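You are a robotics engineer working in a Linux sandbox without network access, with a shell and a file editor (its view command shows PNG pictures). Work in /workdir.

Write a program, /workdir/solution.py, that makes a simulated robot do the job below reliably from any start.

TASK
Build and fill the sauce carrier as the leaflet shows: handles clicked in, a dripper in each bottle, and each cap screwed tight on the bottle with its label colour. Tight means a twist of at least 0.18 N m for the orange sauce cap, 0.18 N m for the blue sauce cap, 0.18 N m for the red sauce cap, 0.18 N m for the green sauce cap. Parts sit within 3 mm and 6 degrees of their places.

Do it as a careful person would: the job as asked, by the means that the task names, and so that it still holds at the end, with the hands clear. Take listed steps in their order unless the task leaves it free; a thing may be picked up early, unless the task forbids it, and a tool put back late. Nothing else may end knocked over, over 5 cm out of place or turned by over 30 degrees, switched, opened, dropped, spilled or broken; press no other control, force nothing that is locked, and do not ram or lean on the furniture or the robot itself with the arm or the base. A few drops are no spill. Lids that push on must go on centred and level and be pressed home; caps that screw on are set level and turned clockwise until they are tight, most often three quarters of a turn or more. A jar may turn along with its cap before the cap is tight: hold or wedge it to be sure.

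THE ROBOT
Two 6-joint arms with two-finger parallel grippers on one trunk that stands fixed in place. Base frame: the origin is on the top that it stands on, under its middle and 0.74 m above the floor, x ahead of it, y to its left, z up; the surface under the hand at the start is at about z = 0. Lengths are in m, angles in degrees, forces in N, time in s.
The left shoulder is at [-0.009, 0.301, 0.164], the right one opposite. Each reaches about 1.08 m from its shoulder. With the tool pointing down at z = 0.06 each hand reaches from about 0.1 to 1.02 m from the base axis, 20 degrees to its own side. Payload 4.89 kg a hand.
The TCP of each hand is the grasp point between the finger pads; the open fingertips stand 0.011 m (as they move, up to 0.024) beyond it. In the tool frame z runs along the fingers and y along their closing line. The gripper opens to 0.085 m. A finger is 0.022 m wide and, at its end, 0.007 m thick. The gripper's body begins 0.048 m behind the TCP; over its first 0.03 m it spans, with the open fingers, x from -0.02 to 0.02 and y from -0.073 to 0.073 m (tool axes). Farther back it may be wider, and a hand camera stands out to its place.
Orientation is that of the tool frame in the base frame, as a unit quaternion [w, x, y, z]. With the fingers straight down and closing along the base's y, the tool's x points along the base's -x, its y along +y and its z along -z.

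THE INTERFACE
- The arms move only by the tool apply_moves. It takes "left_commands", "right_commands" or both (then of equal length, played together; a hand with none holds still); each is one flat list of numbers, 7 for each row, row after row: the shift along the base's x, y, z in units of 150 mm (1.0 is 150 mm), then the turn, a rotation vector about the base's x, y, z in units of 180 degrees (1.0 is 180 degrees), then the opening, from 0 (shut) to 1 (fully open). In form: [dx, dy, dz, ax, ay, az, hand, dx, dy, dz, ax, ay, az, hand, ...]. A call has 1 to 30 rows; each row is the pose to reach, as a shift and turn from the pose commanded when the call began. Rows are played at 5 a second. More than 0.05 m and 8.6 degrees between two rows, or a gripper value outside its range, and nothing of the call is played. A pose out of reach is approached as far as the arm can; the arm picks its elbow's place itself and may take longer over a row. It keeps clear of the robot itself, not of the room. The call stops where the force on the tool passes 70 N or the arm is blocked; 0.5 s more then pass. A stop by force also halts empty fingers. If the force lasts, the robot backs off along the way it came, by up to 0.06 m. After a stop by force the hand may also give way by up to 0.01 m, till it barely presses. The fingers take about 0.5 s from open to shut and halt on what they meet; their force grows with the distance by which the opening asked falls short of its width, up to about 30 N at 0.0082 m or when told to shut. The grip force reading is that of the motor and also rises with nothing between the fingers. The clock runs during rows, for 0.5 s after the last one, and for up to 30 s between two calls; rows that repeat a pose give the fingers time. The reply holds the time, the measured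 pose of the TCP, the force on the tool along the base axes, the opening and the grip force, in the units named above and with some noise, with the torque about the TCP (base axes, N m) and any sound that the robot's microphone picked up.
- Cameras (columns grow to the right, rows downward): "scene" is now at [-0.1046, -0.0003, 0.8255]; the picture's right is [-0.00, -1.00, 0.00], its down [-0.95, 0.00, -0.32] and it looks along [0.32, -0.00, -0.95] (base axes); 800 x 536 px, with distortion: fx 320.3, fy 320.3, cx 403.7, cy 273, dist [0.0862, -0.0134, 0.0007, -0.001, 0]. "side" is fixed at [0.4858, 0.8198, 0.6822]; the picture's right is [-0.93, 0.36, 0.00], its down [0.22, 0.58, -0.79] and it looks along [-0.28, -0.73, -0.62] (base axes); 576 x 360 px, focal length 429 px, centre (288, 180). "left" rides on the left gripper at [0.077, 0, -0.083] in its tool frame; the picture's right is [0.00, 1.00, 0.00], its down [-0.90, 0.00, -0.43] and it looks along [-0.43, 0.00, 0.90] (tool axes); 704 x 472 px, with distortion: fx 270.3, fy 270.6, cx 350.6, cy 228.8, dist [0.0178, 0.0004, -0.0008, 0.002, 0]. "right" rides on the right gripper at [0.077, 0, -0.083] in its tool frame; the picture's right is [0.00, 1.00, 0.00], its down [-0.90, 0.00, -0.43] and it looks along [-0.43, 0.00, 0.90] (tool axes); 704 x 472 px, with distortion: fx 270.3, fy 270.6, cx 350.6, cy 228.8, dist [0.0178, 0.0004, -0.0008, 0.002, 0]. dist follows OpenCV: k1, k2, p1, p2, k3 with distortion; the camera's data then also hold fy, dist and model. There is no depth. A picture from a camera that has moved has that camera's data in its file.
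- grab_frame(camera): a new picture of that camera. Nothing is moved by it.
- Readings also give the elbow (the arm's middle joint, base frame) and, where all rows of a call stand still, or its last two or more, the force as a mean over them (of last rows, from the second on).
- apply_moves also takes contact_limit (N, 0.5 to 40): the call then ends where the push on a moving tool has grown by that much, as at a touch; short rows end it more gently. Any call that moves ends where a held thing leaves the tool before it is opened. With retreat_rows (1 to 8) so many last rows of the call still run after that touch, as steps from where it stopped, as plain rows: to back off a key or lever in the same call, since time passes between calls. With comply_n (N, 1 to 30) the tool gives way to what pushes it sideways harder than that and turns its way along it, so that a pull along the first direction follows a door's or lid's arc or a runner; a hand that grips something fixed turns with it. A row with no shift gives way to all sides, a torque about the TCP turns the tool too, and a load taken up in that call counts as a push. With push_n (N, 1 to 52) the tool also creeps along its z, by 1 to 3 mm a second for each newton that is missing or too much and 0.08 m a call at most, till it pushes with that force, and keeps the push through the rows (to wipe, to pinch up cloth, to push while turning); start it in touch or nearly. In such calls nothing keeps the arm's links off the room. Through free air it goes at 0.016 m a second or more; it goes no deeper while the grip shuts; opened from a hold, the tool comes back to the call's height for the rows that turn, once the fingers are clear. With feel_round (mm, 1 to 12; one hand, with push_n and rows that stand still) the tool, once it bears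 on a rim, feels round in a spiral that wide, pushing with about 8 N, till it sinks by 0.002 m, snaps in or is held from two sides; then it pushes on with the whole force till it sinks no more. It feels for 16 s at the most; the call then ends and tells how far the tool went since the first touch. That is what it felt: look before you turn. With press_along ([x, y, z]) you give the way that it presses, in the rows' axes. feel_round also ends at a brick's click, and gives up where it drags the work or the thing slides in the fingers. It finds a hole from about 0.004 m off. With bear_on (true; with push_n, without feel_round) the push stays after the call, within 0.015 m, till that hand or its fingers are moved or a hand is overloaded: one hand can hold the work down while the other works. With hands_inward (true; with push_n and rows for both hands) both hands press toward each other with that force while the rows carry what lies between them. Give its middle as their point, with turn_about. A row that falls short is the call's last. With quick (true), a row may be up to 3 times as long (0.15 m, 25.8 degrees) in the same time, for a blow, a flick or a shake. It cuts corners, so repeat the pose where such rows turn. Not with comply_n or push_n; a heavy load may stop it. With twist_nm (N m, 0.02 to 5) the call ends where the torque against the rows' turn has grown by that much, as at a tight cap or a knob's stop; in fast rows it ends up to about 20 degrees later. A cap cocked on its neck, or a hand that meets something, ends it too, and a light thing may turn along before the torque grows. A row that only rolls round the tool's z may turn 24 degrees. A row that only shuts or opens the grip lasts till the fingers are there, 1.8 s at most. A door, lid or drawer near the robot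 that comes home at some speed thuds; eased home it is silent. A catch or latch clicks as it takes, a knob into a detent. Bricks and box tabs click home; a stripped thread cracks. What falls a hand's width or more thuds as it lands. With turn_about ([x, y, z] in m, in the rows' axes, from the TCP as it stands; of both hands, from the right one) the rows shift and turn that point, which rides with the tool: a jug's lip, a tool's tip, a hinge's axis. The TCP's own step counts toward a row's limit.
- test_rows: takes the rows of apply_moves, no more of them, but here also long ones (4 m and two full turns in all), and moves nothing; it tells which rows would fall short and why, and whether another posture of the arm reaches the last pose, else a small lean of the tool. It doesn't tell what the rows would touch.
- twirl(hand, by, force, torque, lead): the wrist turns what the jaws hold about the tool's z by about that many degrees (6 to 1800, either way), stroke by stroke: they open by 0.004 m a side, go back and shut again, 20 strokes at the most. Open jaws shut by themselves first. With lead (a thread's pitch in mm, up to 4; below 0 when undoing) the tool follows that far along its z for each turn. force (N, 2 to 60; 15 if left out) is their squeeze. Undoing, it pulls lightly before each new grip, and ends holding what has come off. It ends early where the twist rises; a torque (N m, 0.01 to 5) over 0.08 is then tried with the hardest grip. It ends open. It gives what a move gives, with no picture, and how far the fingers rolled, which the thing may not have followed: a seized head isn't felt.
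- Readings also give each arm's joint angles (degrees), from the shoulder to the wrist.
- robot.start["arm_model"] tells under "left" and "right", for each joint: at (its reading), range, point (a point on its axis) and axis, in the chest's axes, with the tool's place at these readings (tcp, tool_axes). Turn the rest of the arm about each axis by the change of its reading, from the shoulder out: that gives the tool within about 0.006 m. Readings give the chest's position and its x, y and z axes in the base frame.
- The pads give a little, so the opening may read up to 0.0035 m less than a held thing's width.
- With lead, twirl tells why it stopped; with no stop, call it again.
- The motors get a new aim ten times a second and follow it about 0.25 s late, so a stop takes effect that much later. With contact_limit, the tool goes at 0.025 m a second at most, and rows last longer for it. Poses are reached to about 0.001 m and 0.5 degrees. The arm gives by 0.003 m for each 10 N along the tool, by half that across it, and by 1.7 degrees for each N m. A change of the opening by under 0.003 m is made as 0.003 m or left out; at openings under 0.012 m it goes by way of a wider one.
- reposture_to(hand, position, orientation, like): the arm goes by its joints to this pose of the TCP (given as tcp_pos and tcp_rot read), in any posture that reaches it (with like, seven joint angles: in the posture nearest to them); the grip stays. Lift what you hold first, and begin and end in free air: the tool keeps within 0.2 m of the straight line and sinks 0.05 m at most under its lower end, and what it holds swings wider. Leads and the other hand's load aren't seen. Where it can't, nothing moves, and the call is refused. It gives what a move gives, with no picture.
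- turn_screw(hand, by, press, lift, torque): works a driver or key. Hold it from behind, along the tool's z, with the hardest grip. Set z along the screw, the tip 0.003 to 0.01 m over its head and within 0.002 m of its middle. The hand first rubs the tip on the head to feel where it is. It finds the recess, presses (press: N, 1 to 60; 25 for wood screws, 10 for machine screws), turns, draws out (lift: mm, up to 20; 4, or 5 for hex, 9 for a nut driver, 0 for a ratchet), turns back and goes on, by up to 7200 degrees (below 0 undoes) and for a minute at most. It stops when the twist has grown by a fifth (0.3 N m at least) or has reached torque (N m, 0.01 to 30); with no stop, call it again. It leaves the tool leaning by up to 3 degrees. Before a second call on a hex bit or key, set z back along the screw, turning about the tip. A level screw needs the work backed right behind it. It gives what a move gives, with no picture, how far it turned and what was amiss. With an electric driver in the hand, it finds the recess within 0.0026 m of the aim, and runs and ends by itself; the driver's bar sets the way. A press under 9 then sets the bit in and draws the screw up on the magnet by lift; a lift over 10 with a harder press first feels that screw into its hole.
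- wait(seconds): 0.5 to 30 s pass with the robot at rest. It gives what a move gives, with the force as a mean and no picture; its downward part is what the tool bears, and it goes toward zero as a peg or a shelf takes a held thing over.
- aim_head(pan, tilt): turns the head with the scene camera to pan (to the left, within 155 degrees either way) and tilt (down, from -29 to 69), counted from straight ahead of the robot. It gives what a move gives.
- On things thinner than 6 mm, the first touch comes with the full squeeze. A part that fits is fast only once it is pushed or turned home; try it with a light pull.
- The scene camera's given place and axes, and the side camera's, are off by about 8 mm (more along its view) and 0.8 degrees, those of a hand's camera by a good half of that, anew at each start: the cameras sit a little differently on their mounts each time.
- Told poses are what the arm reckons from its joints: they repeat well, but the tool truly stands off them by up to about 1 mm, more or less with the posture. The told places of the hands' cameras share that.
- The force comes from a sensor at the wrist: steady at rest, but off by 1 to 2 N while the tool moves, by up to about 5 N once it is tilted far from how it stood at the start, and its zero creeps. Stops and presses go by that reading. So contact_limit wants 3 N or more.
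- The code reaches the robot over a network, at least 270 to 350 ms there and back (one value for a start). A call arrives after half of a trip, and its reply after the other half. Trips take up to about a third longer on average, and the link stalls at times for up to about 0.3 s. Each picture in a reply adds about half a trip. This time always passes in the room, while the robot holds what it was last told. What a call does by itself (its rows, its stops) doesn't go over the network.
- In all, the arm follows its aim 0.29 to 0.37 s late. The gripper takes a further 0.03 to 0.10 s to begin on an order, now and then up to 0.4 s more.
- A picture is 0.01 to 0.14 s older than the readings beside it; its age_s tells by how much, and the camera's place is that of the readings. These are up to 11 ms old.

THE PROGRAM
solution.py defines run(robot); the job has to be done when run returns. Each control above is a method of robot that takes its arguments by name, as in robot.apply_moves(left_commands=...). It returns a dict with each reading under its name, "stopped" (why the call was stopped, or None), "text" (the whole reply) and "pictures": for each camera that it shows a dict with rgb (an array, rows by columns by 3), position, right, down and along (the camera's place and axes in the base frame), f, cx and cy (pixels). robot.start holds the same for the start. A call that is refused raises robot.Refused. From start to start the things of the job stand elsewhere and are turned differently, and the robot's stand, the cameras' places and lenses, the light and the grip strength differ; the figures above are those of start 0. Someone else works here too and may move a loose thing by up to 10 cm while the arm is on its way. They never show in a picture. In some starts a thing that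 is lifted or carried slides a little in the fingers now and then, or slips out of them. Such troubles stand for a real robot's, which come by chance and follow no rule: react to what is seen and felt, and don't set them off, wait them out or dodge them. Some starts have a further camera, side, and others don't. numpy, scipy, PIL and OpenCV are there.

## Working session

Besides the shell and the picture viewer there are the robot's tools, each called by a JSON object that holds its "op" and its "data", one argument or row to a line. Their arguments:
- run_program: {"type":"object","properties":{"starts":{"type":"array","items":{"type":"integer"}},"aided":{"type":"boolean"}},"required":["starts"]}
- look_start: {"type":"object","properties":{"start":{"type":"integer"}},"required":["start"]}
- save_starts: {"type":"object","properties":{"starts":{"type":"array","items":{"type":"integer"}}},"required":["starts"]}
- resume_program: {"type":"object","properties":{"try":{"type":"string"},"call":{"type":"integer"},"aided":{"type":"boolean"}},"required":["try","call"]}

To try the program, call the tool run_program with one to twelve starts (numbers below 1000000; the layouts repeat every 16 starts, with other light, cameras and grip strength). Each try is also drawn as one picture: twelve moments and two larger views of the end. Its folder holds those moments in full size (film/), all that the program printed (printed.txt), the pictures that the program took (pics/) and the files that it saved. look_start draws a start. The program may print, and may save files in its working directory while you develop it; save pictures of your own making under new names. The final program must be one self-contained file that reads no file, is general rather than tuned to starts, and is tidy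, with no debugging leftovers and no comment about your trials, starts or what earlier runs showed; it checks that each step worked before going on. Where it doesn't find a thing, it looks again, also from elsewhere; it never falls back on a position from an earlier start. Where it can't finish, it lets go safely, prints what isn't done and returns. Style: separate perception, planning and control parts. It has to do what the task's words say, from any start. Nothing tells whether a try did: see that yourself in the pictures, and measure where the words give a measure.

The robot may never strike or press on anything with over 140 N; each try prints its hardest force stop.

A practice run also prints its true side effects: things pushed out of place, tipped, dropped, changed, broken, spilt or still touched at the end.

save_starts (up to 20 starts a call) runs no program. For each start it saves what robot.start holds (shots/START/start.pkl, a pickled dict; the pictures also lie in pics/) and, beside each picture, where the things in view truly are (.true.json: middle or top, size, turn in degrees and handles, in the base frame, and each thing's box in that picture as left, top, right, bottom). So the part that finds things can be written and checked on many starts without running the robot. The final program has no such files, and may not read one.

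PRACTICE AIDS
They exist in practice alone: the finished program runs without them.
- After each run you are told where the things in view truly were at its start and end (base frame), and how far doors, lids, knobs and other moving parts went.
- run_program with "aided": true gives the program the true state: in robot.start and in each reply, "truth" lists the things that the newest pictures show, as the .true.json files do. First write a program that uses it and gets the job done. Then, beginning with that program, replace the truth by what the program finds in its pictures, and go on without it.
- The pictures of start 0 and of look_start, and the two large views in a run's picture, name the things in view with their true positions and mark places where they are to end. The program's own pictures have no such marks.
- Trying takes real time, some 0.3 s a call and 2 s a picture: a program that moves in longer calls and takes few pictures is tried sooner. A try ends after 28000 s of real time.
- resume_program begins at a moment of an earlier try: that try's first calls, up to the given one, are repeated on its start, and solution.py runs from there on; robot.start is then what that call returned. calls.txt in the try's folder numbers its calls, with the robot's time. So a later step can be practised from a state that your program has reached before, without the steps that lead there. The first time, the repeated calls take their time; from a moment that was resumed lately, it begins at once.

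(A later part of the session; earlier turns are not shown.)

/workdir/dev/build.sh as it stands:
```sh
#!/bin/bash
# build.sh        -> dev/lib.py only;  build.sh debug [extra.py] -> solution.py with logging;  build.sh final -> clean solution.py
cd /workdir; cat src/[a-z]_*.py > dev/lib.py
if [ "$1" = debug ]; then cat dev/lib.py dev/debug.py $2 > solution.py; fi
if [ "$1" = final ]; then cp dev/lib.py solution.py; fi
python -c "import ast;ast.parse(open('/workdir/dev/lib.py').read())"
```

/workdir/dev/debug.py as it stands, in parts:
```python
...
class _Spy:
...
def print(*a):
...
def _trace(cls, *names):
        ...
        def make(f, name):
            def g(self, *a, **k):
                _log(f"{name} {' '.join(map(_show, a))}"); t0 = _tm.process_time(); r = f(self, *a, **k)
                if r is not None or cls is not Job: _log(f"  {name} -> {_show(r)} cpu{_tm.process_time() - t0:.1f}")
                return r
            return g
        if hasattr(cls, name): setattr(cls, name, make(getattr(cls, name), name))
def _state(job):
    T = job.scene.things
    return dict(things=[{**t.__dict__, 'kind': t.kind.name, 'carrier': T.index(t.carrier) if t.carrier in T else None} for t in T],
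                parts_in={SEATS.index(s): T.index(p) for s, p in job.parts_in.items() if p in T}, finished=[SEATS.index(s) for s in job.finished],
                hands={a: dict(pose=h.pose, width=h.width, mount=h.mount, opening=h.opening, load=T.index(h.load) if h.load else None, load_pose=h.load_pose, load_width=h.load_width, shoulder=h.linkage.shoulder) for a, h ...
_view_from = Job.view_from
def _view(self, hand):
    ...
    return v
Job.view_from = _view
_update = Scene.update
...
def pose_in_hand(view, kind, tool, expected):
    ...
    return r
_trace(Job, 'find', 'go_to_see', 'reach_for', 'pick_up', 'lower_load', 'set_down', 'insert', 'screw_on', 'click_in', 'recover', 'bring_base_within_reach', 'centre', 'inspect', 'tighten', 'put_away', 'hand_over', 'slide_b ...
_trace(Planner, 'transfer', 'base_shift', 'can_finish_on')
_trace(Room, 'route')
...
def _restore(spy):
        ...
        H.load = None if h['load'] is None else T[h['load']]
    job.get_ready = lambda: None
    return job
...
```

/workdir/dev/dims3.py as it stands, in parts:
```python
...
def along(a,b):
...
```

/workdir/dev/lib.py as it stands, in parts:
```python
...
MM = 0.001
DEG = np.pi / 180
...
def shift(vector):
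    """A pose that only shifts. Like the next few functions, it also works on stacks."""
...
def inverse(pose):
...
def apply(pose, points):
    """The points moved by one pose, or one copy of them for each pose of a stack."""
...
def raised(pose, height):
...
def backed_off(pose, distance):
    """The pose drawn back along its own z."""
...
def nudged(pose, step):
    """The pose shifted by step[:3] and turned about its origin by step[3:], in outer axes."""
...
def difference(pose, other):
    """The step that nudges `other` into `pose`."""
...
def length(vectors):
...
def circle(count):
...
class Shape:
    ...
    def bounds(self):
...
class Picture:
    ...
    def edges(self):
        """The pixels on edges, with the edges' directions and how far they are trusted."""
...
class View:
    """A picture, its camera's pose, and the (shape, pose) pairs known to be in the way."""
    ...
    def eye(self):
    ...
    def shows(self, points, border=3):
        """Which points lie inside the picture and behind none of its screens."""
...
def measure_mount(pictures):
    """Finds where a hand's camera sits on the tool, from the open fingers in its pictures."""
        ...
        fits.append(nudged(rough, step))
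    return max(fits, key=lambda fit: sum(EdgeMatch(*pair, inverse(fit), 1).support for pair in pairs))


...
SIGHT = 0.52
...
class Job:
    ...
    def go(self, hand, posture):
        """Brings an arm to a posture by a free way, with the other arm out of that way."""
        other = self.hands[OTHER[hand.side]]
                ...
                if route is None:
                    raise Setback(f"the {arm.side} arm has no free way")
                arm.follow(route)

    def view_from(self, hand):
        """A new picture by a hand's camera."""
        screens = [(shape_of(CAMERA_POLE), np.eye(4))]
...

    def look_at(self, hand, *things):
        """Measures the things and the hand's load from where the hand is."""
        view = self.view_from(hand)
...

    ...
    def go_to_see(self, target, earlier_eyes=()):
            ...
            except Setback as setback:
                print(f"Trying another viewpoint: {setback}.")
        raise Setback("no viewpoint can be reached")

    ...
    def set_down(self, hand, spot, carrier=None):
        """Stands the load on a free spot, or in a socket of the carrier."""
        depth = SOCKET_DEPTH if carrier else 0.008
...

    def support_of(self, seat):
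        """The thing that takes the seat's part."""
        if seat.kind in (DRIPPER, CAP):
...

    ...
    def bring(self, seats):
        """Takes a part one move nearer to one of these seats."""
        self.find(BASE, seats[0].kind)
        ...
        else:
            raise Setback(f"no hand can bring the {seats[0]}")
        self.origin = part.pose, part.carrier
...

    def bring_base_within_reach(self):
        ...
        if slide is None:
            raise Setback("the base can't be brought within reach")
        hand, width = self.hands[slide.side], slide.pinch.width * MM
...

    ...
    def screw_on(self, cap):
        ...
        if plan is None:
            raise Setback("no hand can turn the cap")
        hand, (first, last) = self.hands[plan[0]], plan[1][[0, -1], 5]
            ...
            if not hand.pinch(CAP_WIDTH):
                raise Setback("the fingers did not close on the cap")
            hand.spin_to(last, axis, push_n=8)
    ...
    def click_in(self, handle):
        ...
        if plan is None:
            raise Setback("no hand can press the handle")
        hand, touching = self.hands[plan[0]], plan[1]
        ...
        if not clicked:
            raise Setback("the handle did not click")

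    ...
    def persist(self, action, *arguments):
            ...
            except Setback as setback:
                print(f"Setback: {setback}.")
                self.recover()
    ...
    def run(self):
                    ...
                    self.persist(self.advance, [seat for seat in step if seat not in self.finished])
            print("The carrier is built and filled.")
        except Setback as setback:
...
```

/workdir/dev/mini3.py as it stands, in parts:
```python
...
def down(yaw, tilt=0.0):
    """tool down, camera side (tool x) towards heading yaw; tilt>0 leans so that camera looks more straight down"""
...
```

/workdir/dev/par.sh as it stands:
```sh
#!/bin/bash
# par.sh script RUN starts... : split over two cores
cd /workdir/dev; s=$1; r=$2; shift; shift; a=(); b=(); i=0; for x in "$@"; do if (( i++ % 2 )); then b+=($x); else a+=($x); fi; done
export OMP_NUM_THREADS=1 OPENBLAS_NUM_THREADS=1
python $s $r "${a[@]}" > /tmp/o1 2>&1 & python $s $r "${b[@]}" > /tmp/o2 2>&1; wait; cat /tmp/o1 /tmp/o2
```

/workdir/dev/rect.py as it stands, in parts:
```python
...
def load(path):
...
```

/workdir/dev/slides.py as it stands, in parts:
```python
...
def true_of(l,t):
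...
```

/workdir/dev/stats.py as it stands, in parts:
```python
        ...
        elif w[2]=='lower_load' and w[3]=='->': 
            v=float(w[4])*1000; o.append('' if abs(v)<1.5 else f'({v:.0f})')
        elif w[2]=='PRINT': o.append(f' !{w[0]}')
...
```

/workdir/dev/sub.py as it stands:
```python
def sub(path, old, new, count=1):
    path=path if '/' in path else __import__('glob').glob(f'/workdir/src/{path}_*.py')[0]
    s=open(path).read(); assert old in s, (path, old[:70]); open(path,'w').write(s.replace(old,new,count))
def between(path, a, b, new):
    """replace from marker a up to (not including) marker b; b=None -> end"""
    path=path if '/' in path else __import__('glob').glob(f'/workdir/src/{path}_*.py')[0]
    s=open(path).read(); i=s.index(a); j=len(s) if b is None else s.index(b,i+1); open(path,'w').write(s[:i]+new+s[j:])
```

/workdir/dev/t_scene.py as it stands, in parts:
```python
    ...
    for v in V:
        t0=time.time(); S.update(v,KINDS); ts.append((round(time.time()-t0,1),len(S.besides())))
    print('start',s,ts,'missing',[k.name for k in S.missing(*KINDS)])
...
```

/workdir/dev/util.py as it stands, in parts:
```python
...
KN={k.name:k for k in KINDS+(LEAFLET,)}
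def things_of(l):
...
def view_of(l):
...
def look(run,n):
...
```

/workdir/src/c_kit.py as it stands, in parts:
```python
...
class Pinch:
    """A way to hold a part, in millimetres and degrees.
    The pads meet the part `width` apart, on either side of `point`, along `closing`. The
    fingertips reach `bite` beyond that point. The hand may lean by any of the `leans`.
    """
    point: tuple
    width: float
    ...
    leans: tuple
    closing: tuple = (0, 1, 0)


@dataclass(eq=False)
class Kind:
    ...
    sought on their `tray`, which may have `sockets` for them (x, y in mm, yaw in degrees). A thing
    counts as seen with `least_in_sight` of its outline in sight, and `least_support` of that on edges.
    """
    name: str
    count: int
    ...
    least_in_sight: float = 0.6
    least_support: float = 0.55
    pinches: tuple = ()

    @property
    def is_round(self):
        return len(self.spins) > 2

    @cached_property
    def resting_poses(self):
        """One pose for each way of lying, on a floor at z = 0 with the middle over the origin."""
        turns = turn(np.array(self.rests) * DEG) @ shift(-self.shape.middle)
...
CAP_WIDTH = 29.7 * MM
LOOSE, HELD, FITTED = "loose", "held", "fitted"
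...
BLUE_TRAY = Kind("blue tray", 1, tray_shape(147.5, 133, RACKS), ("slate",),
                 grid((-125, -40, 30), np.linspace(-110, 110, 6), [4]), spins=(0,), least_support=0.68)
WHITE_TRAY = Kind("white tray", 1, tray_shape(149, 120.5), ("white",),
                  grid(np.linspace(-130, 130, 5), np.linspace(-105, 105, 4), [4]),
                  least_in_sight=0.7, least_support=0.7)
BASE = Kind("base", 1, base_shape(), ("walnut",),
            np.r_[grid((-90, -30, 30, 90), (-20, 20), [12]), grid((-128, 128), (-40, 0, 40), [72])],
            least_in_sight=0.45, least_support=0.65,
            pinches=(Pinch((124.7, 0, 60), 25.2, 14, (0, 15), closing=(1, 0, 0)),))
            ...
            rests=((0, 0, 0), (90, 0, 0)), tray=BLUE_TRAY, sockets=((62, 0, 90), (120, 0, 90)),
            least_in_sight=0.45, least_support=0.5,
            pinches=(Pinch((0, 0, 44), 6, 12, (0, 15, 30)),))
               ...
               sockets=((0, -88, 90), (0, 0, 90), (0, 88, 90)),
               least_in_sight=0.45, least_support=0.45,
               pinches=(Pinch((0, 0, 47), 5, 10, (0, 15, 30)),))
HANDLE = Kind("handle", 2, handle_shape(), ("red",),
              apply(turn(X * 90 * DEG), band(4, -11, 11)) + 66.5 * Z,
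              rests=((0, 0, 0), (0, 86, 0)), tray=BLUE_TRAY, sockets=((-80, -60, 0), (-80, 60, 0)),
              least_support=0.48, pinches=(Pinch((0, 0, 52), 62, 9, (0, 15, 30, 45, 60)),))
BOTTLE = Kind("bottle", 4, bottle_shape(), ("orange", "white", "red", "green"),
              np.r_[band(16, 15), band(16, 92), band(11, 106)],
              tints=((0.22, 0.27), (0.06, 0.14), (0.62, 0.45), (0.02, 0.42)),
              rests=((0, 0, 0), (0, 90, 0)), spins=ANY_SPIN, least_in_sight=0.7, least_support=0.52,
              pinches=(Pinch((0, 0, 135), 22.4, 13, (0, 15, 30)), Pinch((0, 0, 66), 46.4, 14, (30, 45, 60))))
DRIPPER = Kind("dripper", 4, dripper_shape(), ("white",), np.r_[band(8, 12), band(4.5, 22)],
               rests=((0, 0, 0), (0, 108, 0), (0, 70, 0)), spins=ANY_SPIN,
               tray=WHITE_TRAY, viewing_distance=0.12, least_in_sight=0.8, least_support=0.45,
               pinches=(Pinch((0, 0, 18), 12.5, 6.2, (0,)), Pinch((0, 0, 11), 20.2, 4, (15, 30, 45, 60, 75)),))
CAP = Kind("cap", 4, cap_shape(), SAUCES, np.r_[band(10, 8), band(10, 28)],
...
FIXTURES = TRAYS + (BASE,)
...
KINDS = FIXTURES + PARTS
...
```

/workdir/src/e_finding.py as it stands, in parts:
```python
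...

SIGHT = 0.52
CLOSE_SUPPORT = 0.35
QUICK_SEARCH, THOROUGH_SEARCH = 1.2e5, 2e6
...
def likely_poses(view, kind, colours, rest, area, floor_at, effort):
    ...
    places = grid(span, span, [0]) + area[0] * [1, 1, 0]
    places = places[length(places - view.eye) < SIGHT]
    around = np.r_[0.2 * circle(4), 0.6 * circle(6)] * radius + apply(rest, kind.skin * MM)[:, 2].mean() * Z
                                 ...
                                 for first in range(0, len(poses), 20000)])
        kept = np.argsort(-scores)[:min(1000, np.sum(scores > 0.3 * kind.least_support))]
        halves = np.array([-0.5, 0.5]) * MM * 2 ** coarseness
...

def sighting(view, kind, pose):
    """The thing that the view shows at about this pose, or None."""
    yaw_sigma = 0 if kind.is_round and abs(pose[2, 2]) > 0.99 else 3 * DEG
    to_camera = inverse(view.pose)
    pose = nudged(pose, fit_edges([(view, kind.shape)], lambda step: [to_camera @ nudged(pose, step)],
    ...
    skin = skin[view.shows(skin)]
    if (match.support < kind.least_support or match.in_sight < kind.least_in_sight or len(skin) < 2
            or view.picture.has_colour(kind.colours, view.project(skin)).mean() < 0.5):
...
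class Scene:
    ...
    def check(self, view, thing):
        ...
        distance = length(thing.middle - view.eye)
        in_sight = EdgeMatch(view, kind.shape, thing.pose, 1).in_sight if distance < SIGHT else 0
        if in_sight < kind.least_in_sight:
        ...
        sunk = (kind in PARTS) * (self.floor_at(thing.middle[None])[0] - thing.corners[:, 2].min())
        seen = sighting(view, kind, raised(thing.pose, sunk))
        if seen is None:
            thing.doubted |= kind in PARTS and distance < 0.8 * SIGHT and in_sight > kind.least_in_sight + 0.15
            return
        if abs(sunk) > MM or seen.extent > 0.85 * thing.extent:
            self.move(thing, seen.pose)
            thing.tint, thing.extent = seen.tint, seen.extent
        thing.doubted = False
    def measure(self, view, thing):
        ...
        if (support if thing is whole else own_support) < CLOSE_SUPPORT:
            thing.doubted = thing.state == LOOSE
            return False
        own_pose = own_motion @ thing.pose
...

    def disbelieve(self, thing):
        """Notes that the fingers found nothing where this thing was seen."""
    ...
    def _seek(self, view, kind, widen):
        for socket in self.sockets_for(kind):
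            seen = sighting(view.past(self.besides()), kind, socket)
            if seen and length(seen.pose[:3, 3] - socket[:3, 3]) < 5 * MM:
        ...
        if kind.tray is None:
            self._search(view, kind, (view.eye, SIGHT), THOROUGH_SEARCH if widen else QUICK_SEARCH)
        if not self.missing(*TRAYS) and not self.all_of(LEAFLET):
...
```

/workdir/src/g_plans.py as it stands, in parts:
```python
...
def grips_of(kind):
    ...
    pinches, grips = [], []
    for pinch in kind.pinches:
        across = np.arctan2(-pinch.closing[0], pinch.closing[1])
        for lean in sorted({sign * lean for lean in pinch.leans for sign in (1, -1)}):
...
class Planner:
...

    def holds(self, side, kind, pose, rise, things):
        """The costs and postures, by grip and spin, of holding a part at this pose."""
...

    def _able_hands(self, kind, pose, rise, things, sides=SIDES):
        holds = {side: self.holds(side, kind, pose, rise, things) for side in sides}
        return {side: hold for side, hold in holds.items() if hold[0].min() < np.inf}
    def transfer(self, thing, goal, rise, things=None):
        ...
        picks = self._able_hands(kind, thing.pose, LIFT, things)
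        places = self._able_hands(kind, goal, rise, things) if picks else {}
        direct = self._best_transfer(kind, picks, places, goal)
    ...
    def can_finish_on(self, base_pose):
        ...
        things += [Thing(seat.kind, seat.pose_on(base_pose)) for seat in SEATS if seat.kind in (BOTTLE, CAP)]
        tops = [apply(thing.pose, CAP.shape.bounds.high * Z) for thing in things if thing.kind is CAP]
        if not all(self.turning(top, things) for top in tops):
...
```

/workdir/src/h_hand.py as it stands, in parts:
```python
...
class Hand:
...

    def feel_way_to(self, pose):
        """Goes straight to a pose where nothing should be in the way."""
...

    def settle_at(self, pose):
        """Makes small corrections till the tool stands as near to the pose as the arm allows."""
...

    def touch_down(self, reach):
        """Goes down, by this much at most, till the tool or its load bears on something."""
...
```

```bash
cd /workdir && grep -rn -i "heard" runs/012_start3/*.txt | head -2 | cut -c1-200; cat > src/i_job.py <<'E'


# ======================================================================================
# Control: looking at things and handling them
# ======================================================================================

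SOCKET_DEPTH = 0.018
SEARCH_ROUNDS = [np.r_[[0 * Z], circle(count) * radius * MM] for count, radius in ((4, 0.8), (6, 1.4), (8, 2.2))]


class Bench:
    """Both hands at work: they get about, look, pick things up and set them down."""

    def __init__(self, robot):
        readings = dict(robot.start)
        self.hands = {side: Hand(robot, readings, side) for side in SIDES}
        self.scene = Scene()
        self.planner = Planner(self.scene, {side: hand.linkage for side, hand in self.hands.items()},
                               lambda side: self.hands[side].posture)
        self.origin = None

    def go(self, hand, posture):
        """Brings an arm to a posture by a free way, with the other arm out of that way."""
        other = self.hands[OTHER[hand.side]]
        for arm, goal in (other, self.planner.parking(other.side)), (hand, posture):
            if length((goal - arm.posture) * TRAVEL_WEIGHTS) > (0.03 if arm is other else 0.002):
                room = self.planner.room(arm.side, other_parked=False)
                route = room.route(arm.posture, goal, max(arm.width, arm.opening), arm.load_points)
                if route is None:
                    raise Setback(f"the {arm.side} arm has no free way")
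                arm.follow(route)

    def view_from(self, hand):
        """A new picture by a hand's camera."""
        screens = [(shape_of(CAMERA_POLE), np.eye(4))]
        for arm in self.hands.values():
            capsules = arm.linkage.capsules(arm.posture[None])[0]
            screens += [(shape_of(capsules[:Linkage.ELBOW] if arm is hand else capsules), np.eye(4)),
                        (hand_shape(arm.width), arm.pose)]
        return View(hand.picture(), hand.pose @ hand.mount, tuple(screens))

    def look_at(self, hand, *things):
        """Measures the things and the hand's load from where the hand is."""
        view, places = self.view_from(hand), [thing.middle for thing in things]
        if hand.load:
            hand.load_pose = pose_in_hand(view, hand.load.kind, hand.pose, hand.load_pose)
            hand.load.pose = hand.pose @ hand.load_pose
        self.scene.update(view)
        for thing, place in zip(things, places):
            if not self.scene.measure(view, thing) or length(thing.middle - place) > 0.015:
                raise Setback(f"the {thing.kind.name} is not where it was")
        return view

    def get_ready(self):
        """Draws the arms up and in, finds where their cameras sit and looks round their shoulders."""
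        for hand in self.hands.values():
            heading, reach = hand.posture[:2]
            pictures = [hand.picture()]
            for posture in ((heading, reach, CRUISE, 0, 0, 0),
                            (heading, 0.36, CRUISE, 0, 0, 0),
                            (heading, 0.36, CRUISE, 0, 0, hand.linkage.outward * 100 * DEG)):
                hand.follow([np.array(posture)])
                pictures.append(hand.picture())
            hand.mount = measure_mount(pictures)
            self.look_at(hand)

    def find(self, *kinds):
        """Looks from one place after another till no thing of these kinds is lacking."""
        looks = []
        while self.scene.lacking(*kinds):
            lacking = self.scene.lacking(*kinds)
            if len(looks) == 20:
                raise Setback("it can't find: " + ", ".join(kind.name for kind in lacking))
            target = self.planner.next_target(lacking, looks)
            hand = self.go_to_see(target, max(kind.viewing_distance for kind in lacking),
                                  [view.eye for view, _ in looks])
            looks.append((self.view_from(hand), target))
            self.scene.update(looks[-1][0], widen=0.02 * max(len(looks) - 6, 0))

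    def go_to_see(self, target, nearest, earlier_eyes):
        for side, posture in self.planner.viewpoints(target, nearest, earlier_eyes)[:6]:
            try:
                self.go(self.hands[side], posture)
                return self.hands[side]
            except Setback as setback:
                print(f"Trying another viewpoint: {setback}.")
        raise Setback("no viewpoint can be reached")

    def stand_before(self, hand, thing, grip, opening):
        """Brings the hand to a little short of a grip on a thing, and takes a close look."""
        hand.opening = min(opening, FULLY_OPEN)
        self.go(hand, hand.posture_for(backed_off(thing.pose @ grip, STAND_OFF)))
        if abs(hand.width - hand.opening) > 3 * MM:
            hand.set_opening(opening)
        return self.look_at(hand, thing)

    def grasp(self, thing, transfer):
        """Shuts the transfer's hand on a thing. Gives the thing's pose in the tool frame."""
        hand, pinch = self.hands[transfer.side], transfer.pinch
        self.stand_before(hand, thing, transfer.grip, pinch.width * MM + FINGER_PLAY)
        hand.close_in(backed_off(thing.pose @ transfer.grip, 2 * MM * pinch.on_shoulder))
        if pinch.on_shoulder:
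            hand.set_opening((pinch.width + 3.5) * MM)
            hand.touch_down(6 * MM)
            hand.glide(raised(hand.pose, -1.2 * MM))
        planned = inverse(transfer.grip)
        miss = difference(inverse(hand.pose) @ thing.pose, planned)
        if not hand.pinch(pinch.width * MM):
            self.scene.disbelieve(thing)
            raise Setback(f"the fingers did not close on the {thing.kind.name}")
        return nudged(planned, miss * [1, 0, not pinch.on_shoulder, 0, 1, 0])

    def pick_up(self, part, transfer):
        hand, pose_in_tool = self.hands[transfer.side], self.grasp(part, transfer)
        self.origin = part.pose, part.carrier
        hand.hold(part, pose_in_tool)
        hand.glide(raised(hand.pose, LIFT))
        return hand

    def hover_over(self, hand, goal, height):
        self.look_at(hand)
        self.go(hand, hand.posture_for(raised(goal @ inverse(hand.load_pose), height)))

    @staticmethod
    def lower_load(hand, goal, height):
        """Lowers the load from a height above its goal. Tells at what height it bears, or None."""
        aim = goal @ inverse(hand.load_pose)
        if not hand.glide(raised(aim, height), CAREFUL, contact_limit=5):
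            hand.settle_at(raised(aim, height))
            if not hand.touch_down(height + 0.016):
                return None
        return hand.height - aim[2, 3]

    def slide_in(self, hand, goal, depth, slack, offsets):
        """Slides the load down a seat till it bears within `slack` of its goal.

        Where it bears on an edge, it is lifted and tried at the next offset. If none will do,
        it ends above the seat again and gives False.
        """
        height = depth
        hand.glide(raised(goal @ inverse(hand.load_pose), depth + 0.014), CAREFUL)
        for offset in offsets:
            height = self.lower_load(hand, shift(offset) @ goal, height + 3 * MM)
            if height is None:
                break
            if height < slack:
                return True
            hand.glide(raised(hand.pose, 3 * MM))
        hand.glide(raised(hand.pose, goal[2, 3] + depth + HOVER - hand.load.pose[2, 3]))
        return False

    @staticmethod
    def release(hand, pose, state, carrier):
        part = hand.load
        hand.let_go()
        part.pose, part.state, part.carrier = pose, state, carrier
        hand.back_off()

    def set_down(self, hand, spot, carrier=None):
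        """Stands the load on a free spot, or in a socket of the carrier."""
        self.hover_over(hand, spot, LIFT)
        self.look_at(hand)
        if not self.slide_in(hand, spot, SOCKET_DEPTH, 0.012, SEARCH_ROUNDS[1]):
            raise Setback(f"the {hand.load.kind.name} can't be set down")
        self.release(hand, spot, LOOSE, carrier)

    def recover(self):
        """Leaves both hands empty and clear of the things. A load goes back where it came from."""
        for hand in self.hands.values():
            if hand.load:
                self.set_down(hand, *self.origin)
            hand.withdraw()

    def stand_clear(self):
        """Lowers any load till it bears and lets go, and raises both hands."""
        for hand in self.hands.values():
            try:
                if hand.load:
                    hand.touch_down(hand.height)
                hand.withdraw()
                self.go(hand, self.planner.parking(hand.side))
            except Setback as setback:
                print(f"The {hand.side} hand stays where it is: {setback}.")


# ======================================================================================
# Control: the job
# ======================================================================================

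TIGHT_TWIST = 0.18
TIGHT_CAP_HEIGHT = 0.14
THREAD_ANGLE = 660 * DEG
HARD_PRESS = 51
ATTEMPTS = 5


class Job:
    """Builds the carrier step by step, as the leaflet shows."""

    def __init__(self, robot):
        self.bench = Bench(robot)
        self.hands, self.scene, self.planner = self.bench.hands, self.bench.scene, self.bench.planner
        self.fastenings = {CAP: (self.screw_on, self.centre), HANDLE: (self.click_in,)}
        self.parts_in = {}
        self.finished = set()

    @property
    def base(self):
        return self.scene.all_of(BASE)[0]

    def support_of(self, seat):
        """The thing that takes the seat's part."""
        if seat.kind in (DRIPPER, CAP):
            return next(part for other, part in self.parts_in.items()
                        if other.kind is BOTTLE and other.sauce == seat.sauce)
        return self.base

    def goal_of(self, seat):
        goal, support = seat.pose_on(self.base.pose), self.support_of(seat)
        if support.kind is BOTTLE:
            goal[:2, 3] = support.pose[:2, 3]
        return goal

    # ---- bringing things ----

    def bring_base_within_reach(self):
        self.bench.find(BASE)
        if self.planner.can_finish_on(self.base.pose):
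            return
        slide = self.planner.base_shift(self.base)
        if slide is None:
            raise Setback("the base can't be brought within reach")
        hand = self.hands[slide.side]
        self.bench.grasp(self.base, slide)
        hand.glide(slide.goal @ slide.grip, CAREFUL, contact_limit=15)
        self.scene.move(self.base, slide.goal)
        hand.withdraw()
        self.bench.look_at(hand, self.base)

    def insert(self, hand, seat, spin):
        part, support, depth = hand.load, self.support_of(seat), seat.depth * MM
        self.bench.hover_over(hand, self.goal_of(seat) @ spin, depth + HOVER)
        for offsets in SEARCH_ROUNDS:
            self.bench.look_at(hand, support)
            goal = self.goal_of(seat) @ spin
            if self.bench.slide_in(hand, goal, depth, np.clip(depth / 4, 3 * MM, 8 * MM), offsets):
                self.parts_in[seat] = part
                self.bench.release(hand, goal, FITTED, support)
                return
        raise Setback(f"the {seat} does not go down into its place")

    def bring(self, seats):
        """Takes a part one move nearer to one of these seats."""
        self.bench.find(BASE, seats[0].kind)
        for seat, part in ((seat, part) for seat in seats for part in self.scene.besides() if seat.takes(part)):
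            goal = self.goal_of(seat)
            transfer = self.planner.transfer(part, goal, seat.depth * MM + HOVER)
            if transfer:
                break
        else:
            raise Setback(f"no hand can bring the {seats[0]}")
        hand = self.bench.pick_up(part, transfer)
        if transfer.goal is goal:
            self.insert(hand, seat, transfer.spin)
        else:
            self.bench.set_down(hand, transfer.goal @ transfer.spin)

    # ---- fastening ----

    def stand_over(self, cap):
        """Brings a hand over a cap. Gives the hand, its grip on the cap and the spins open to it."""
        plan = self.planner.turning(cap.top, self.planner.obstacles())
        if plan is None:
            raise Setback("no hand can turn the cap")
        hand, postures = self.hands[plan[0]], plan[1]
        grip = inverse(cap.pose) @ hand.linkage.poses(postures)[0]
        self.scene.refer_to(self.bench.stand_before(hand, cap, grip, CAP_WIDTH + FINGER_PLAY), self.base)
        return hand, cap.pose @ grip, postures[:, 5]

    @staticmethod
    def pinch_cap(hand):
        if not hand.pinch(CAP_WIDTH):
            raise Setback("the fingers did not close on the cap")

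    def screw_on(self, seat):
        """Runs a cap down its thread between the fingers, and tightens it."""
        cap = self.parts_in[seat]
        hand, grip, spins = self.stand_over(cap)
        if cap.pose[2, 3] > TIGHT_CAP_HEIGHT + MM:
            hand.close_in(grip)
            strokes = int(np.ceil(THREAD_ANGLE / np.ptp(spins) - 0.01))
            for _ in range(strokes):
                self.pinch_cap(hand)
                hand.spin_to(spins[0] - THREAD_ANGLE / strokes, cap.top, push_n=8)
                point = np.r_[cap.top[:2], hand.height]
                hand.let_go()
                hand.spin_to(spins[0], point, 20 * DEG, quick=True)
        self.tighten(hand, cap, spins)

    @staticmethod
    def tighten(hand, cap, spins):
        """Turns a cap under pressing fingertips till they slip on it.

        The pressure wedges the bottle against the base, so that it can't turn along.
        """
        touch_height = TIGHT_CAP_HEIGHT + CAP.shape.bounds.high[2] + fingertip(0)
        hand.glide(shift(np.r_[cap.top[:2], touch_height + 0.012] - hand.pose[:3, 3]) @ hand.pose)
        hand.set_opening(0)
        idle = hand.twist
        if not hand.touch_down(0.017) or abs(hand.height - touch_height) > 2.5 * MM:
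            raise Setback("the cap did not run down its thread")
        cap.pose[2, 3] = TIGHT_CAP_HEIGHT
        hand.press(HARD_PRESS)
        twists, given_way = [0], np.zeros(2)
        for spin in spins[3::3]:
            given_way += hand.pose[:2, 3] - cap.top[:2]
            hand.spin_to(spin, cap.top, 4 * DEG, push_n=HARD_PRESS, bear_on=True)
            twists.append(hand.twist - idle)
            if min(twists[-2:]) > 1.25 * TIGHT_TWIST or len(twists) > 5:
                break
        hand.ease_off(given_way)
        hand.back_off()
        if np.mean(twists[-2:]) < 1.1 * TIGHT_TWIST:
            raise Setback(f"the cap took a twist of only {np.mean(twists[-2:]):.2f} N m")

    def centre(self, seat):
        """Lifts a bottle by its cap back to the middle of its cell, if tightening has moved it."""
        cap = self.parts_in[seat]
        for _ in range(3):
            hand, grip, _ = self.stand_over(cap)
            self.support_of(seat).pose[:2, 3] = cap.top[:2]
            error = (seat.pose_on(self.base.pose)[:3, 3] - cap.top) * [1, 1, 0]
            if length(error) < 1.5 * MM:
                return
            hand.close_in(grip)
            self.pinch_cap(hand)
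            hand.glide(raised(grip, 4 * MM))
            hand.settle_at(raised(shift(error) @ grip, 4 * MM))
            hand.touch_down(0.01)
            hand.withdraw()
        raise Setback("the bottle does not stay in the middle of its cell")

    def click_in(self, seat):
        handle = self.parts_in[seat]
        plan = self.planner.pressing(handle)
        if plan is None:
            raise Setback("no hand can press the handle")
        hand, grip = self.hands[plan[0]], inverse(handle.pose) @ plan[1]
        self.bench.stand_before(hand, handle, grip, 0)
        hand.close_in(raised(handle.pose @ grip, 0.008))
        if not hand.touch_down(0.014):
            raise Setback("the fingers met no handle")
        hand.press(HARD_PRESS)
        hand.ease_off()
        hand.back_off()
        if sum(hand.snaps_heard for hand in self.hands.values()) < sum(s.kind is HANDLE for s in self.parts_in):
            raise Setback("the handle did not click")

    # ---- the whole ----

    def persist(self, action, *arguments):
        """Does something, starting over after setbacks. True if it worked in the end."""
        for attempt in range(ATTEMPTS + 1):
            try:
                if attempt:
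                    self.bench.recover()
                if attempt < ATTEMPTS:
                    action(*arguments)
                    return True
            except Setback as setback:
                print(f"Setback: {setback}.")
        return False

    def do_step(self, seats):
        """Fills the seats of one of the leaflet's steps. True if the next step can follow."""
        for _ in range(4 * len(seats)):
            empty = [seat for seat in seats if seat not in self.parts_in]
            if not empty:
                return True
            if not self.persist(self.bring, empty):
                break
            for seat in self.parts_in.keys() & empty:
                if all([self.persist(fasten, seat) for fasten in self.fastenings.get(seat.kind, ())]):
                    self.finished.add(seat)
        return False

    def run(self):
        if (self.persist(self.bench.get_ready)
                and self.persist(self.bench.find, *FIXTURES, BOTTLE, CAP, HANDLE)
                and self.persist(self.bring_base_within_reach)):
            for step in LEAFLET_STEPS:
                if not self.do_step(step):
                    break
        self.bench.stand_clear()
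        undone = [str(seat) for seat in SEATS if seat not in self.finished]
        print(f"Not done: {', '.join(undone)}." if undone else "The carrier is built and filled.")


def run(robot):
    Job(robot).run()
E
python - <<'E'
import sys; sys.path.insert(0,'dev')
from sub import *
between('h','''    def feel_way_to''','''    def settle_at''','''    def close_in(self, pose):
        """Goes to a pose along the tool's z, feeling for anything in the way."""
        self.glide(backed_off(pose, 0.04))
        if self.glide(pose, CAREFUL, contact_limit=6):
            raise Setback(f"the {self.side} hand met something")
        self.settle_at(pose)

''')
sub('h','''    def touch_down''','''    def withdraw(self):
        """Lets go of whatever the fingers hold, and backs out from among the things."""
        if self.opening == 0 and self.width > 2 * MM:
            self.let_go()
        if self.among_things:
            self.back_off()

    def touch_down''')
sub('h','''    @property
    def posture(self)''','''    @property
    def twist(self):
        return self.read("ft_torque")[2]

    @property
    def posture(self)''')
sub('c','''    @property
    def corners(self):
        return apply(self.pose, self.kind''','''    @property
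    def top(self):
        return apply(self.pose, self.kind.shape.bounds.high * Z)

    @property
    def corners(self):
        return apply(self.pose, self.kind''')
sub('c','''The hand may lean by any of the `leans`.
''','''The hand may lean by any of the `leans`.
    With `on_shoulder`, the fingertips rest on a shoulder of the part, so that it can't tilt.
''')
sub('c','''    closing: tuple = (0, 1, 0)
''','''    closing: tuple = (0, 1, 0)
    on_shoulder: bool = False
''')
sub('c','''12.5, 6.2, (0,)), Pinch((0, 0, 11), 20.2, 4, (15, 30, 45, 60, 75)),))''','''12.5, 6.2, (0,), on_shoulder=True),
                        Pinch((0, 0, 11), 20.2, 4, (15, 30, 45, 60, 75))))''')
sub('c','''and `least_support` of that on edges.
''','''and `least_support` of that on edges.
    The first of the `pinches` is the one to fit it with; the others serve to stand it up.
''')
sub('g','apply(thing.pose, CAP.shape.bounds.high * Z) for thing','thing.top for thing')
sub('g','def holds(self, side, kind, pose, rise, things):','def holds(self, side, kind, pose, rise, things, fitting):')
sub('g','''        for pinch in kind.pinches:
            chosen''','''        for pinch in kind.pinches[:1] if fitting else kind.pinches:
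            chosen''')
sub('g','''things, sides=SIDES):
        holds = {side: self.holds(side, kind, pose, rise, things) for''','''things, sides=SIDES, fitting=False):
        holds = {side: self.holds(side, kind, pose, rise, things, fitting) for''')
sub('g','self._able_hands(kind, goal, rise, things) if','self._able_hands(kind, goal, rise, things, fitting=True) if')
sub('e','thing.doubted = thing.state == LOOSE\n','thing.doubted = thing.state == LOOSE and not self.riders_of(thing)\n')
sub('e','''    def disbelieve''','''    def refer_to(self, view, carrier):
        """Measures a carrier anew, leaving the things that stand loosely in it where they were seen."""
        loose = [(rider, rider.pose) for rider in self.riders_of(carrier) if not rider.kind.sockets]
        self.measure(view, carrier)
        for rider, pose in loose:
            self.move(rider, pose)

    def disbelieve''')
# debug adaption
sub('dev/debug.py','''def _state(job):
''','''def _state(job):
    job = _JOB[0]
''')
sub('dev/debug.py','''_view_from = Job.view_from''','''_JOB = []
_init = Job.__init__
def _ini(self, robot): _JOB.append(self); _init(self, robot)
Job.__init__ = _ini
_view_from = Bench.view_from''')
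sub('dev/debug.py','Job.view_from = _view','Bench.view_from = _view')
between('dev/debug.py',"_trace(Job, 'find'","_trace(Planner","""_trace(Bench, 'find', 'go_to_see', 'stand_before', 'pick_up', 'lower_load', 'set_down', 'recover', 'stand_clear')
_trace(Job, 'insert', 'screw_on', 'click_in', 'bring_base_within_reach', 'centre')
""")
sub('dev/debug.py','''if r is not None or cls is not Job:''','''if cls not in (Job, Bench) or name == 'lower_load':''')
sub('dev/debug.py','''        if hasattr(cls, name): setattr(cls, name, make(getattr(cls, name), name))''','''        f = cls.__dict__[name]
        setattr(cls, name, make((lambda f: lambda self, *a, **k: f.__func__(*a, **k))(f) if isinstance(f, staticmethod) else f, name))''')
sub('dev/debug.py','job.get_ready = lambda: None','job.bench.get_ready = lambda: None\n    if job.parts_in: job.bring_base_within_reach = lambda: None')
sub('dev/stats.py',"v=float(w[4])*1000","v=float(w[4].replace('None','nan'))*1000")
E
cat /tmp/bash_jobs.1000/48abc04fab01/stdout | tail -n +16; ps aux | grep t_thr | head -3
```

```text
runs/012_start3/log.txt:19:push 30 560.0 r [0.3166, 0.271, 0.1492] F [-3.9, -3.6, 29.6] T [-0.03, 0.12, 0.01] w 0.0 q6 142.6 {'heard': 'snap'}
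agent     5755  0.0  0.1   5260  4148 ?        S    13:42   0:00 /bin/bash dev/par.sh t_thr.py 016 1 3 5 7 8 10 12 13 14 15
```

```bash
cd /workdir && python - <<'E'
import sys; sys.path.insert(0,'dev')
from sub import *
sub('i','''and raises both hands."""
        for hand in self.hands.values():''','''and parks both arms."""
        for hand in sorted(self.hands.values(), key=lambda hand: not (hand.load or hand.among_things)):''')
E
```

```text
(no output)
```

```bash
cd /workdir && python dev/t_thr2.py
```

```text
blue_tray 43 worst [0.54 0.61 0.73 0.77] mean [0.62 0.69 0.79 0.82]
     alias 13 worst [0.44 0.43 0.42 0.4  0.36 0.33 0.28 0.27] mean [0.71 0.7  0.63 0.58 0.53 0.48 0.46 0.45]
base 55 worst [0.58 0.64 0.71 0.74] mean [0.65 0.69 0.75 0.78]
     false 1 worst [0.27] mean [0.3]
     alias 25 worst [0.52 0.4  0.39 0.36 0.36 0.33 0.33 0.32] mean [0.57 0.53 0.52 0.51 0.51 0.5  0.49 0.44]
bottle 133 worst [0.5  0.57 0.61 0.67] mean [0.55 0.62 0.66 0.71]
     false 144 worst [0.48 0.46 0.45 0.45 0.44 0.44 0.44 0.43] mean [0.54 0.54 0.53 0.53 0.52 0.52 0.52 0.51]
     alias 42 worst [0.37 0.36 0.35 0.35 0.35 0.33 0.32 0.32] mean [0.42 0.41 0.4  0.39 0.39 0.39 0.39 0.38]
cap 229 worst [0.69 0.74 0.79 0.83] mean [0.79 0.81 0.84 0.87]
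     false 153 worst [0.61 0.58 0.56 0.51 0.49 0.46 0.45 0.45] mean [0.71 0.65 0.63 0.62 0.61 0.59 0.57 0.56]
     alias 152 worst [0.69 0.68 0.68 0.68 0.68 0.67 0.67 0.67] mean [0.78 0.78 0.77 0.77 0.77 0.77 0.77 0.77]
handle 105 worst [0.38 0.55 0.62 0.68] mean [0.56 0.65 0.7  0.75]
     false 2 worst [0.29 0.26] mean [0.31 0.27]
slat 70 worst [0.   0.32 0.47 0.57] mean [0.   0.59 0.68 0.73]
     false 18 worst [0.4  0.39 0.39 0.36 0.34 0.34 0.33 0.32] mean [0.65 0.61 0.59 0.58 0.58 0.57 0.57 0.55]
     alias 4 worst [0.37 0.3  0.28 0.27] mean [0.51 0.45 0.42 0.38]
divider 146 worst [0.   0.33 0.46 0.56] mean [0.   0.65 0.71 0.75]
     false 15 worst [0.51 0.44 0.32 0.31 0.31 0.31 0.3  0.29] mean [0.68 0.63 0.51 0.47 0.43 0.4  0.39 0.38]
dripper 246 worst [0.   0.29 0.4  0.46] mean [0.   0.41 0.49 0.56]
     false 28 worst [0.46 0.45 0.44 0.42 0.41 0.4  0.39 0.36] mean [0.57 0.56 0.56 0.55 0.45 0.44 0.43 0.43]
     alias 79 worst [0.48 0.41 0.41 0.39 0.38 0.37 0.37 0.37] mean [0.55 0.49 0.47 0.47 0.45 0.44 0.44 0.44]
white_tray 34 worst [0.79 0.84 0.88 0.92] mean [0.84 0.89 0.91 0.93]
     false 21 worst [0.51 0.51 0.5  0.48 0.46 0.44 0.43 0.4 ] mean [0.6  0.59 0.55 0.54 0.54 0.53 0.51 0.49]
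     alias 8 worst [0.59 0.42 0.42 0.34 0.34 0.3  0.28 0.28] mean [0.63 0.63 0.62 0.62 0.6  0.52 0.5  0.49]
```

```bash
cd /workdir && for k in dripper bottle cap divider; do grep "^$k 0" /tmp/thr.txt | sort -k5 -r | head -7; done; grep "^dripper -1" /tmp/thr.txt | sort -k5 -r | head -5; python - <<'E'
import numpy as np
L=[l.split() for l in open('/tmp/thr.txt') if l.startswith('dripper 1')]
A=np.array([[float(x) for x in l[2:9]] for l in L])
for lo,hi in((0,.22),(.22,.3),(.3,.38),(.38,.6)):
    B=A[(A[:,4]>=lo)&(A[:,4]<hi)]; print(lo,hi,len(B),np.percentile(B[:,2],[10,25,50,75]) if len(B) else '')
E
```

```text
dripper 0 12 18 0.46 0.57 0.49 0 32.57 371.00 140.00 15.00
dripper 0 3 257 0.45 0.55 0.33 0 46.91 439.00 -60.00 15.00
dripper 0 3 18 0.44 0.56 0.33 0 42.77 440.00 -61.00 15.00
dripper 0 12 22 0.42 0.56 0.44 0 29.35 368.00 141.00 15.00
dripper 0 10 12 0.41 0.44 0.48 2 39.90 428.00 136.00 14.00
dripper 0 13 15 0.40 0.43 0.44 1 37.29 520.00 75.00 10.00
dripper 0 5 12 0.39 0.43 0.44 0 37.65 238.00 -62.00 15.00
bottle 0 10 282 0.48 0.50 0.21 1 155.82 319.00 865.00 27.00
bottle 0 5 28 0.46 0.50 0.39 1 112.73 370.00 514.00 27.00
bottle 0 13 17 0.45 0.51 0.48 1 93.04 531.00 28.00 23.00
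bottle 0 5 19 0.45 0.46 0.42 1 113.45 577.00 25.00 23.00
bottle 0 10 270 0.44 0.48 0.22 1 143.86 251.00 863.00 27.00
bottle 0 5 28 0.44 0.47 0.41 1 93.62 413.00 510.00 27.00
bottle 0 10 282 0.44 0.47 0.21 1 148.94 250.00 863.00 27.00
cap 0 5 28 0.61 0.65 0.41 1 36.60 400.00 561.00 19.00
cap 0 13 17 0.58 0.63 0.48 1 31.45 539.00 -27.00 15.00
cap 0 13 17 0.56 0.59 0.51 1 29.21 543.00 71.00 15.00
cap 0 5 12 0.51 0.71 0.46 1 37.25 547.00 -6.00 15.00
cap 0 13 6 0.49 0.53 0.45 1 38.87 608.00 320.00 15.00
cap 0 13 17 0.46 0.56 0.49 1 30.13 541.00 10.00 15.00
cap 0 14 696 0.45 0.48 0.17 1 78.44 235.00 -1.00 15.00
divider 0 5 30 0.51 0.63 0.46 0 94.81 334.00 363.00 32.00
divider 0 1 32 0.44 0.47 0.51 1 85.26 428.00 346.00 7.00
divider 0 1 32 0.32 0.38 0.51 1 89.12 454.00 357.00 7.00
divider 0 7 64 0.31 0.39 0.30 0 162.63 317.00 352.00 32.00
divider 0 13 43 0.31 0.38 0.21 0 103.76 227.00 255.00 28.00
divider 0 10 183 0.31 0.32 0.28 0 185.99 327.00 695.00 32.00
divider 0 1 32 0.30 0.40 0.50 1 88.61 459.00 344.00 7.00
dripper -1 14 124 0.48 0.55 0.46 1 22.92 441.00 -53.00 14.00
dripper -1 14 124 0.41 0.49 0.46 2 30.50 442.00 -54.00 14.00
dripper -1 3 271 0.41 0.45 0.50 1 26.77 235.00 -60.00 14.00
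dripper -1 3 271 0.39 0.44 0.45 1 28.74 305.00 -62.00 14.00
dripper -1 15 290 0.38 0.47 0.31 2 52.26 299.00 35.00 14.00
0 0.22 7 [0.46 0.49 0.53 0.54]
0.22 0.3 22 [0.321  0.375  0.44   0.4575]
0.3 0.38 75 [0.27  0.345 0.43  0.475]
0.38 0.6 142 [0.   0.   0.36 0.43]
```

```bash
cd /workdir && grep -E "^(bottle|cap) 0" /tmp/thr.txt | awk '$8==0' | sort -k5 -r | head -4; python - <<'E'
import sys; sys.path.insert(0,'dev')
from sub import *
sub('c','least_support: float = 0.55','least_support: tuple = ()')
sub('c','least_support=0.68','least_support=(0.58,)')
sub('c','least_support=0.7)','least_support=(0.68,))')
sub('c','0.45, least_support=0.65','0.45, least_support=(0.58,)')
sub('c','least_support=0.5,','least_support=(0.45, 0.45),')
sub('c','0.45, least_support=0.45','0.45, least_support=(0.52, 0.52)')
sub('c','least_support=0.48','least_support=(0.48, 0.45)')
sub('c','least_support=0.52,','least_support=(0.48, 0.51),')
sub('c','viewing_distance=0.12, least_in_sight=0.8, least_support=0.45','viewing_distance=0.14, least_in_sight=0.8, least_support=(0.36, 0.42)')
sub('c','least_support=0.65,','least_support=(0.6, 0.71),')
sub('c','''and `least_support` of that on edges.
''','''and `least_support` (upright, lying) of that on edges.
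''')
sub('c','''    @cached_property
    def resting_poses''','''    @property
    def sight(self):
        """How far a camera can make out such a thing."""
        return 2.2 * self.viewing_distance

    @cached_property
    def resting_poses''')
sub('e','SIGHT = 0.52\n','')
sub('e','view.eye) < SIGHT]','view.eye) < kind.sight]')
sub('e','0.3 * kind.least_support)','0.33 * kind.least_support[0])')
sub('e','if distance < SIGHT else','if distance < kind.sight else')
sub('e','0.8 * SIGHT','0.8 * kind.sight')
sub('e','(view.eye, SIGHT)','(view.eye, kind.sight)')
sub('e','''def sighting(view, kind, pose):
    """The thing that the view shows at about this pose, or None."""
    yaw_sigma = 0 if kind.is_round and abs(pose[2, 2]) > 0.99 else 3 * DEG
''','''def sighting(view, kind, pose, expected=False):
    """The thing that the view shows at about this pose, or None. Less will do where it is expected."""
    lying = bool(abs(pose[2, 2]) < 0.99)
    least_support = kind.least_support[lying] * (0.72 if expected else 1)
    yaw_sigma = 3 * DEG if lying or not kind.is_round else 0
''')
sub('e','match.support < kind.least_support or','match.support < least_support or')
sub('e','raised(thing.pose, sunk))','raised(thing.pose, sunk), expected=not thing.doubted)')
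sub('e','kind, socket)','kind, socket, expected=True)')
sub('e','seen.extent > 0.85 * thing.extent:','seen.extent * seen.support > 0.85 * thing.extent * thing.support:')
sub('e','thing.tint, thing.extent = seen.tint, seen.extent','thing.tint, thing.extent, thing.support = seen.tint, seen.extent, seen.support')
sub('d','inverse(fit), 1).support','inverse(fit), 1).mean_support')
sub('dev/t_scene.py','S.update(v,KINDS)','S.update(v)')
E
dev/build.sh; cat > dev/t_close.py <<'E'
"""support in close looks: real, and with the thing believed 15-40 mm off"""
from util import *
import re,lib
rng=np.random.default_rng(0); S=[]
_ft=lib.fit_together
def ft(*a):
    r=_ft(*a); S.append(r[0]); return r
lib.fit_together=ft; lib.CLOSE_SUPPORT=0
from slides import true_of
for s in sys.argv[2:]:
    run=f'{sys.argv[1]}_start{s}'; L={l['n']:l for l in looks(run)}
    for line in open(f'/workdir/runs/{run}/log.txt'):
        m=re.match(r'(\d+) \d+ +closeup \w+ <\w* (\w+) \[([^]]*)\]',line)
        if not m: continue
        l=L[int(m[1])]; v=view_of(l); p=np.array(m[3].split(),float)/1000; r=[]
        for off in (0,1):
            sc=Scene(); sc.things=things_of(l); t=min(sc.all_of(KN[m[2]]),key=lambda t:length(t.pose[:3,3]-p))
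            if off: sc.move(t,shift(circle(16)[rng.integers(16)]*rng.uniform(.02,.05))@t.pose)
            S.clear(); sc.measure(v,t); r.append(S[-1] if t.carrier and t.kind.sockets else max(S[:-1]))
            if not off: x=true_of(l,t); e=(np.array(x['centre'])-t.middle)*1000 if x else [np.nan]*2
        print(m[2]+'_'+t.state,s,m[1],f'{r[0]:.2f} {r[1]:.2f} {e[0]:.1f} {e[1]:.1f}')
E
dev/par.sh t_close.py 016 1 3 5 7 8 10 12 13 14 15 > /tmp/cl.txt; cat > dev/t_close2.py <<'E'
import numpy as np
np.set_printoptions(precision=2,suppress=True,linewidth=200)
L=[l.split() for l in open('/tmp/cl.txt')]
for k in dict.fromkeys(l[0] for l in L):
    A=np.array([[float(x) for x in l[1:]] for l in L if l[0]==k]); e=np.hypot(A[:,4],A[:,5]); e=np.nan_to_num(e)
    print(k,len(A),'real',np.sort(A[:,2])[:4],np.median(A[:,2]).round(2),'off',np.sort(A[:,3])[-4:],'err med',np.median(e).round(1),[(int(a[0]),int(a[1]),float(x.round(1))) for a,x in zip(A,e) if x>1.8][:6])
E
python dev/t_close2.py
```

```text
cap 0 1 15 0.39 0.45 0.44 0 35.24 537.00 -2.00 15.00
cap 0 13 17 0.39 0.43 0.49 0 33.31 538.00 9.00 15.00
cap 0 13 17 0.37 0.41 0.48 0 34.10 540.00 -21.00 15.00
cap 0 5 24 0.36 0.43 0.42 0 40.62 485.00 -549.00 15.00
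slat_loose 30 real [0.02 0.44 0.45 0.52] 0.6 off [0.09 0.11 0.11 0.2 ] err med 0.7 []
base_loose 61 real [0.36 0.43 0.46 0.47] 0.71 off [0.2  0.2  0.25 0.3 ] err med 0.8 [(1, 152, 1.9)]
divider_loose 17 real [0.43 0.47 0.48 0.51] 0.55 off [0.06 0.07 0.11 0.17] err med 0.6 []
bottle_loose 12 real [0.53 0.62 0.64 0.65] 0.68 off [0.13 0.17 0.17 0.18] err med 0.6 []
dripper_loose 19 real [0.51 0.56 0.57 0.57] 0.6 off [0.05 0.05 0.07 0.09] err med 0.6 []
bottle_fitted 21 real [0.69 0.72 0.74 0.74] 0.76 off [0.19 0.2  0.21 0.22] err med 0.7 [(8, 360, 2.0)]
cap_loose 3 real [0.82 0.83 0.86] 0.83 off [0.02 0.04 0.04] err med 0.0 []
cap_fitted 12 real [0.72 0.73 0.73 0.74] 0.78 off [0.3  0.3  0.34 0.48] err med 0.0 []
```

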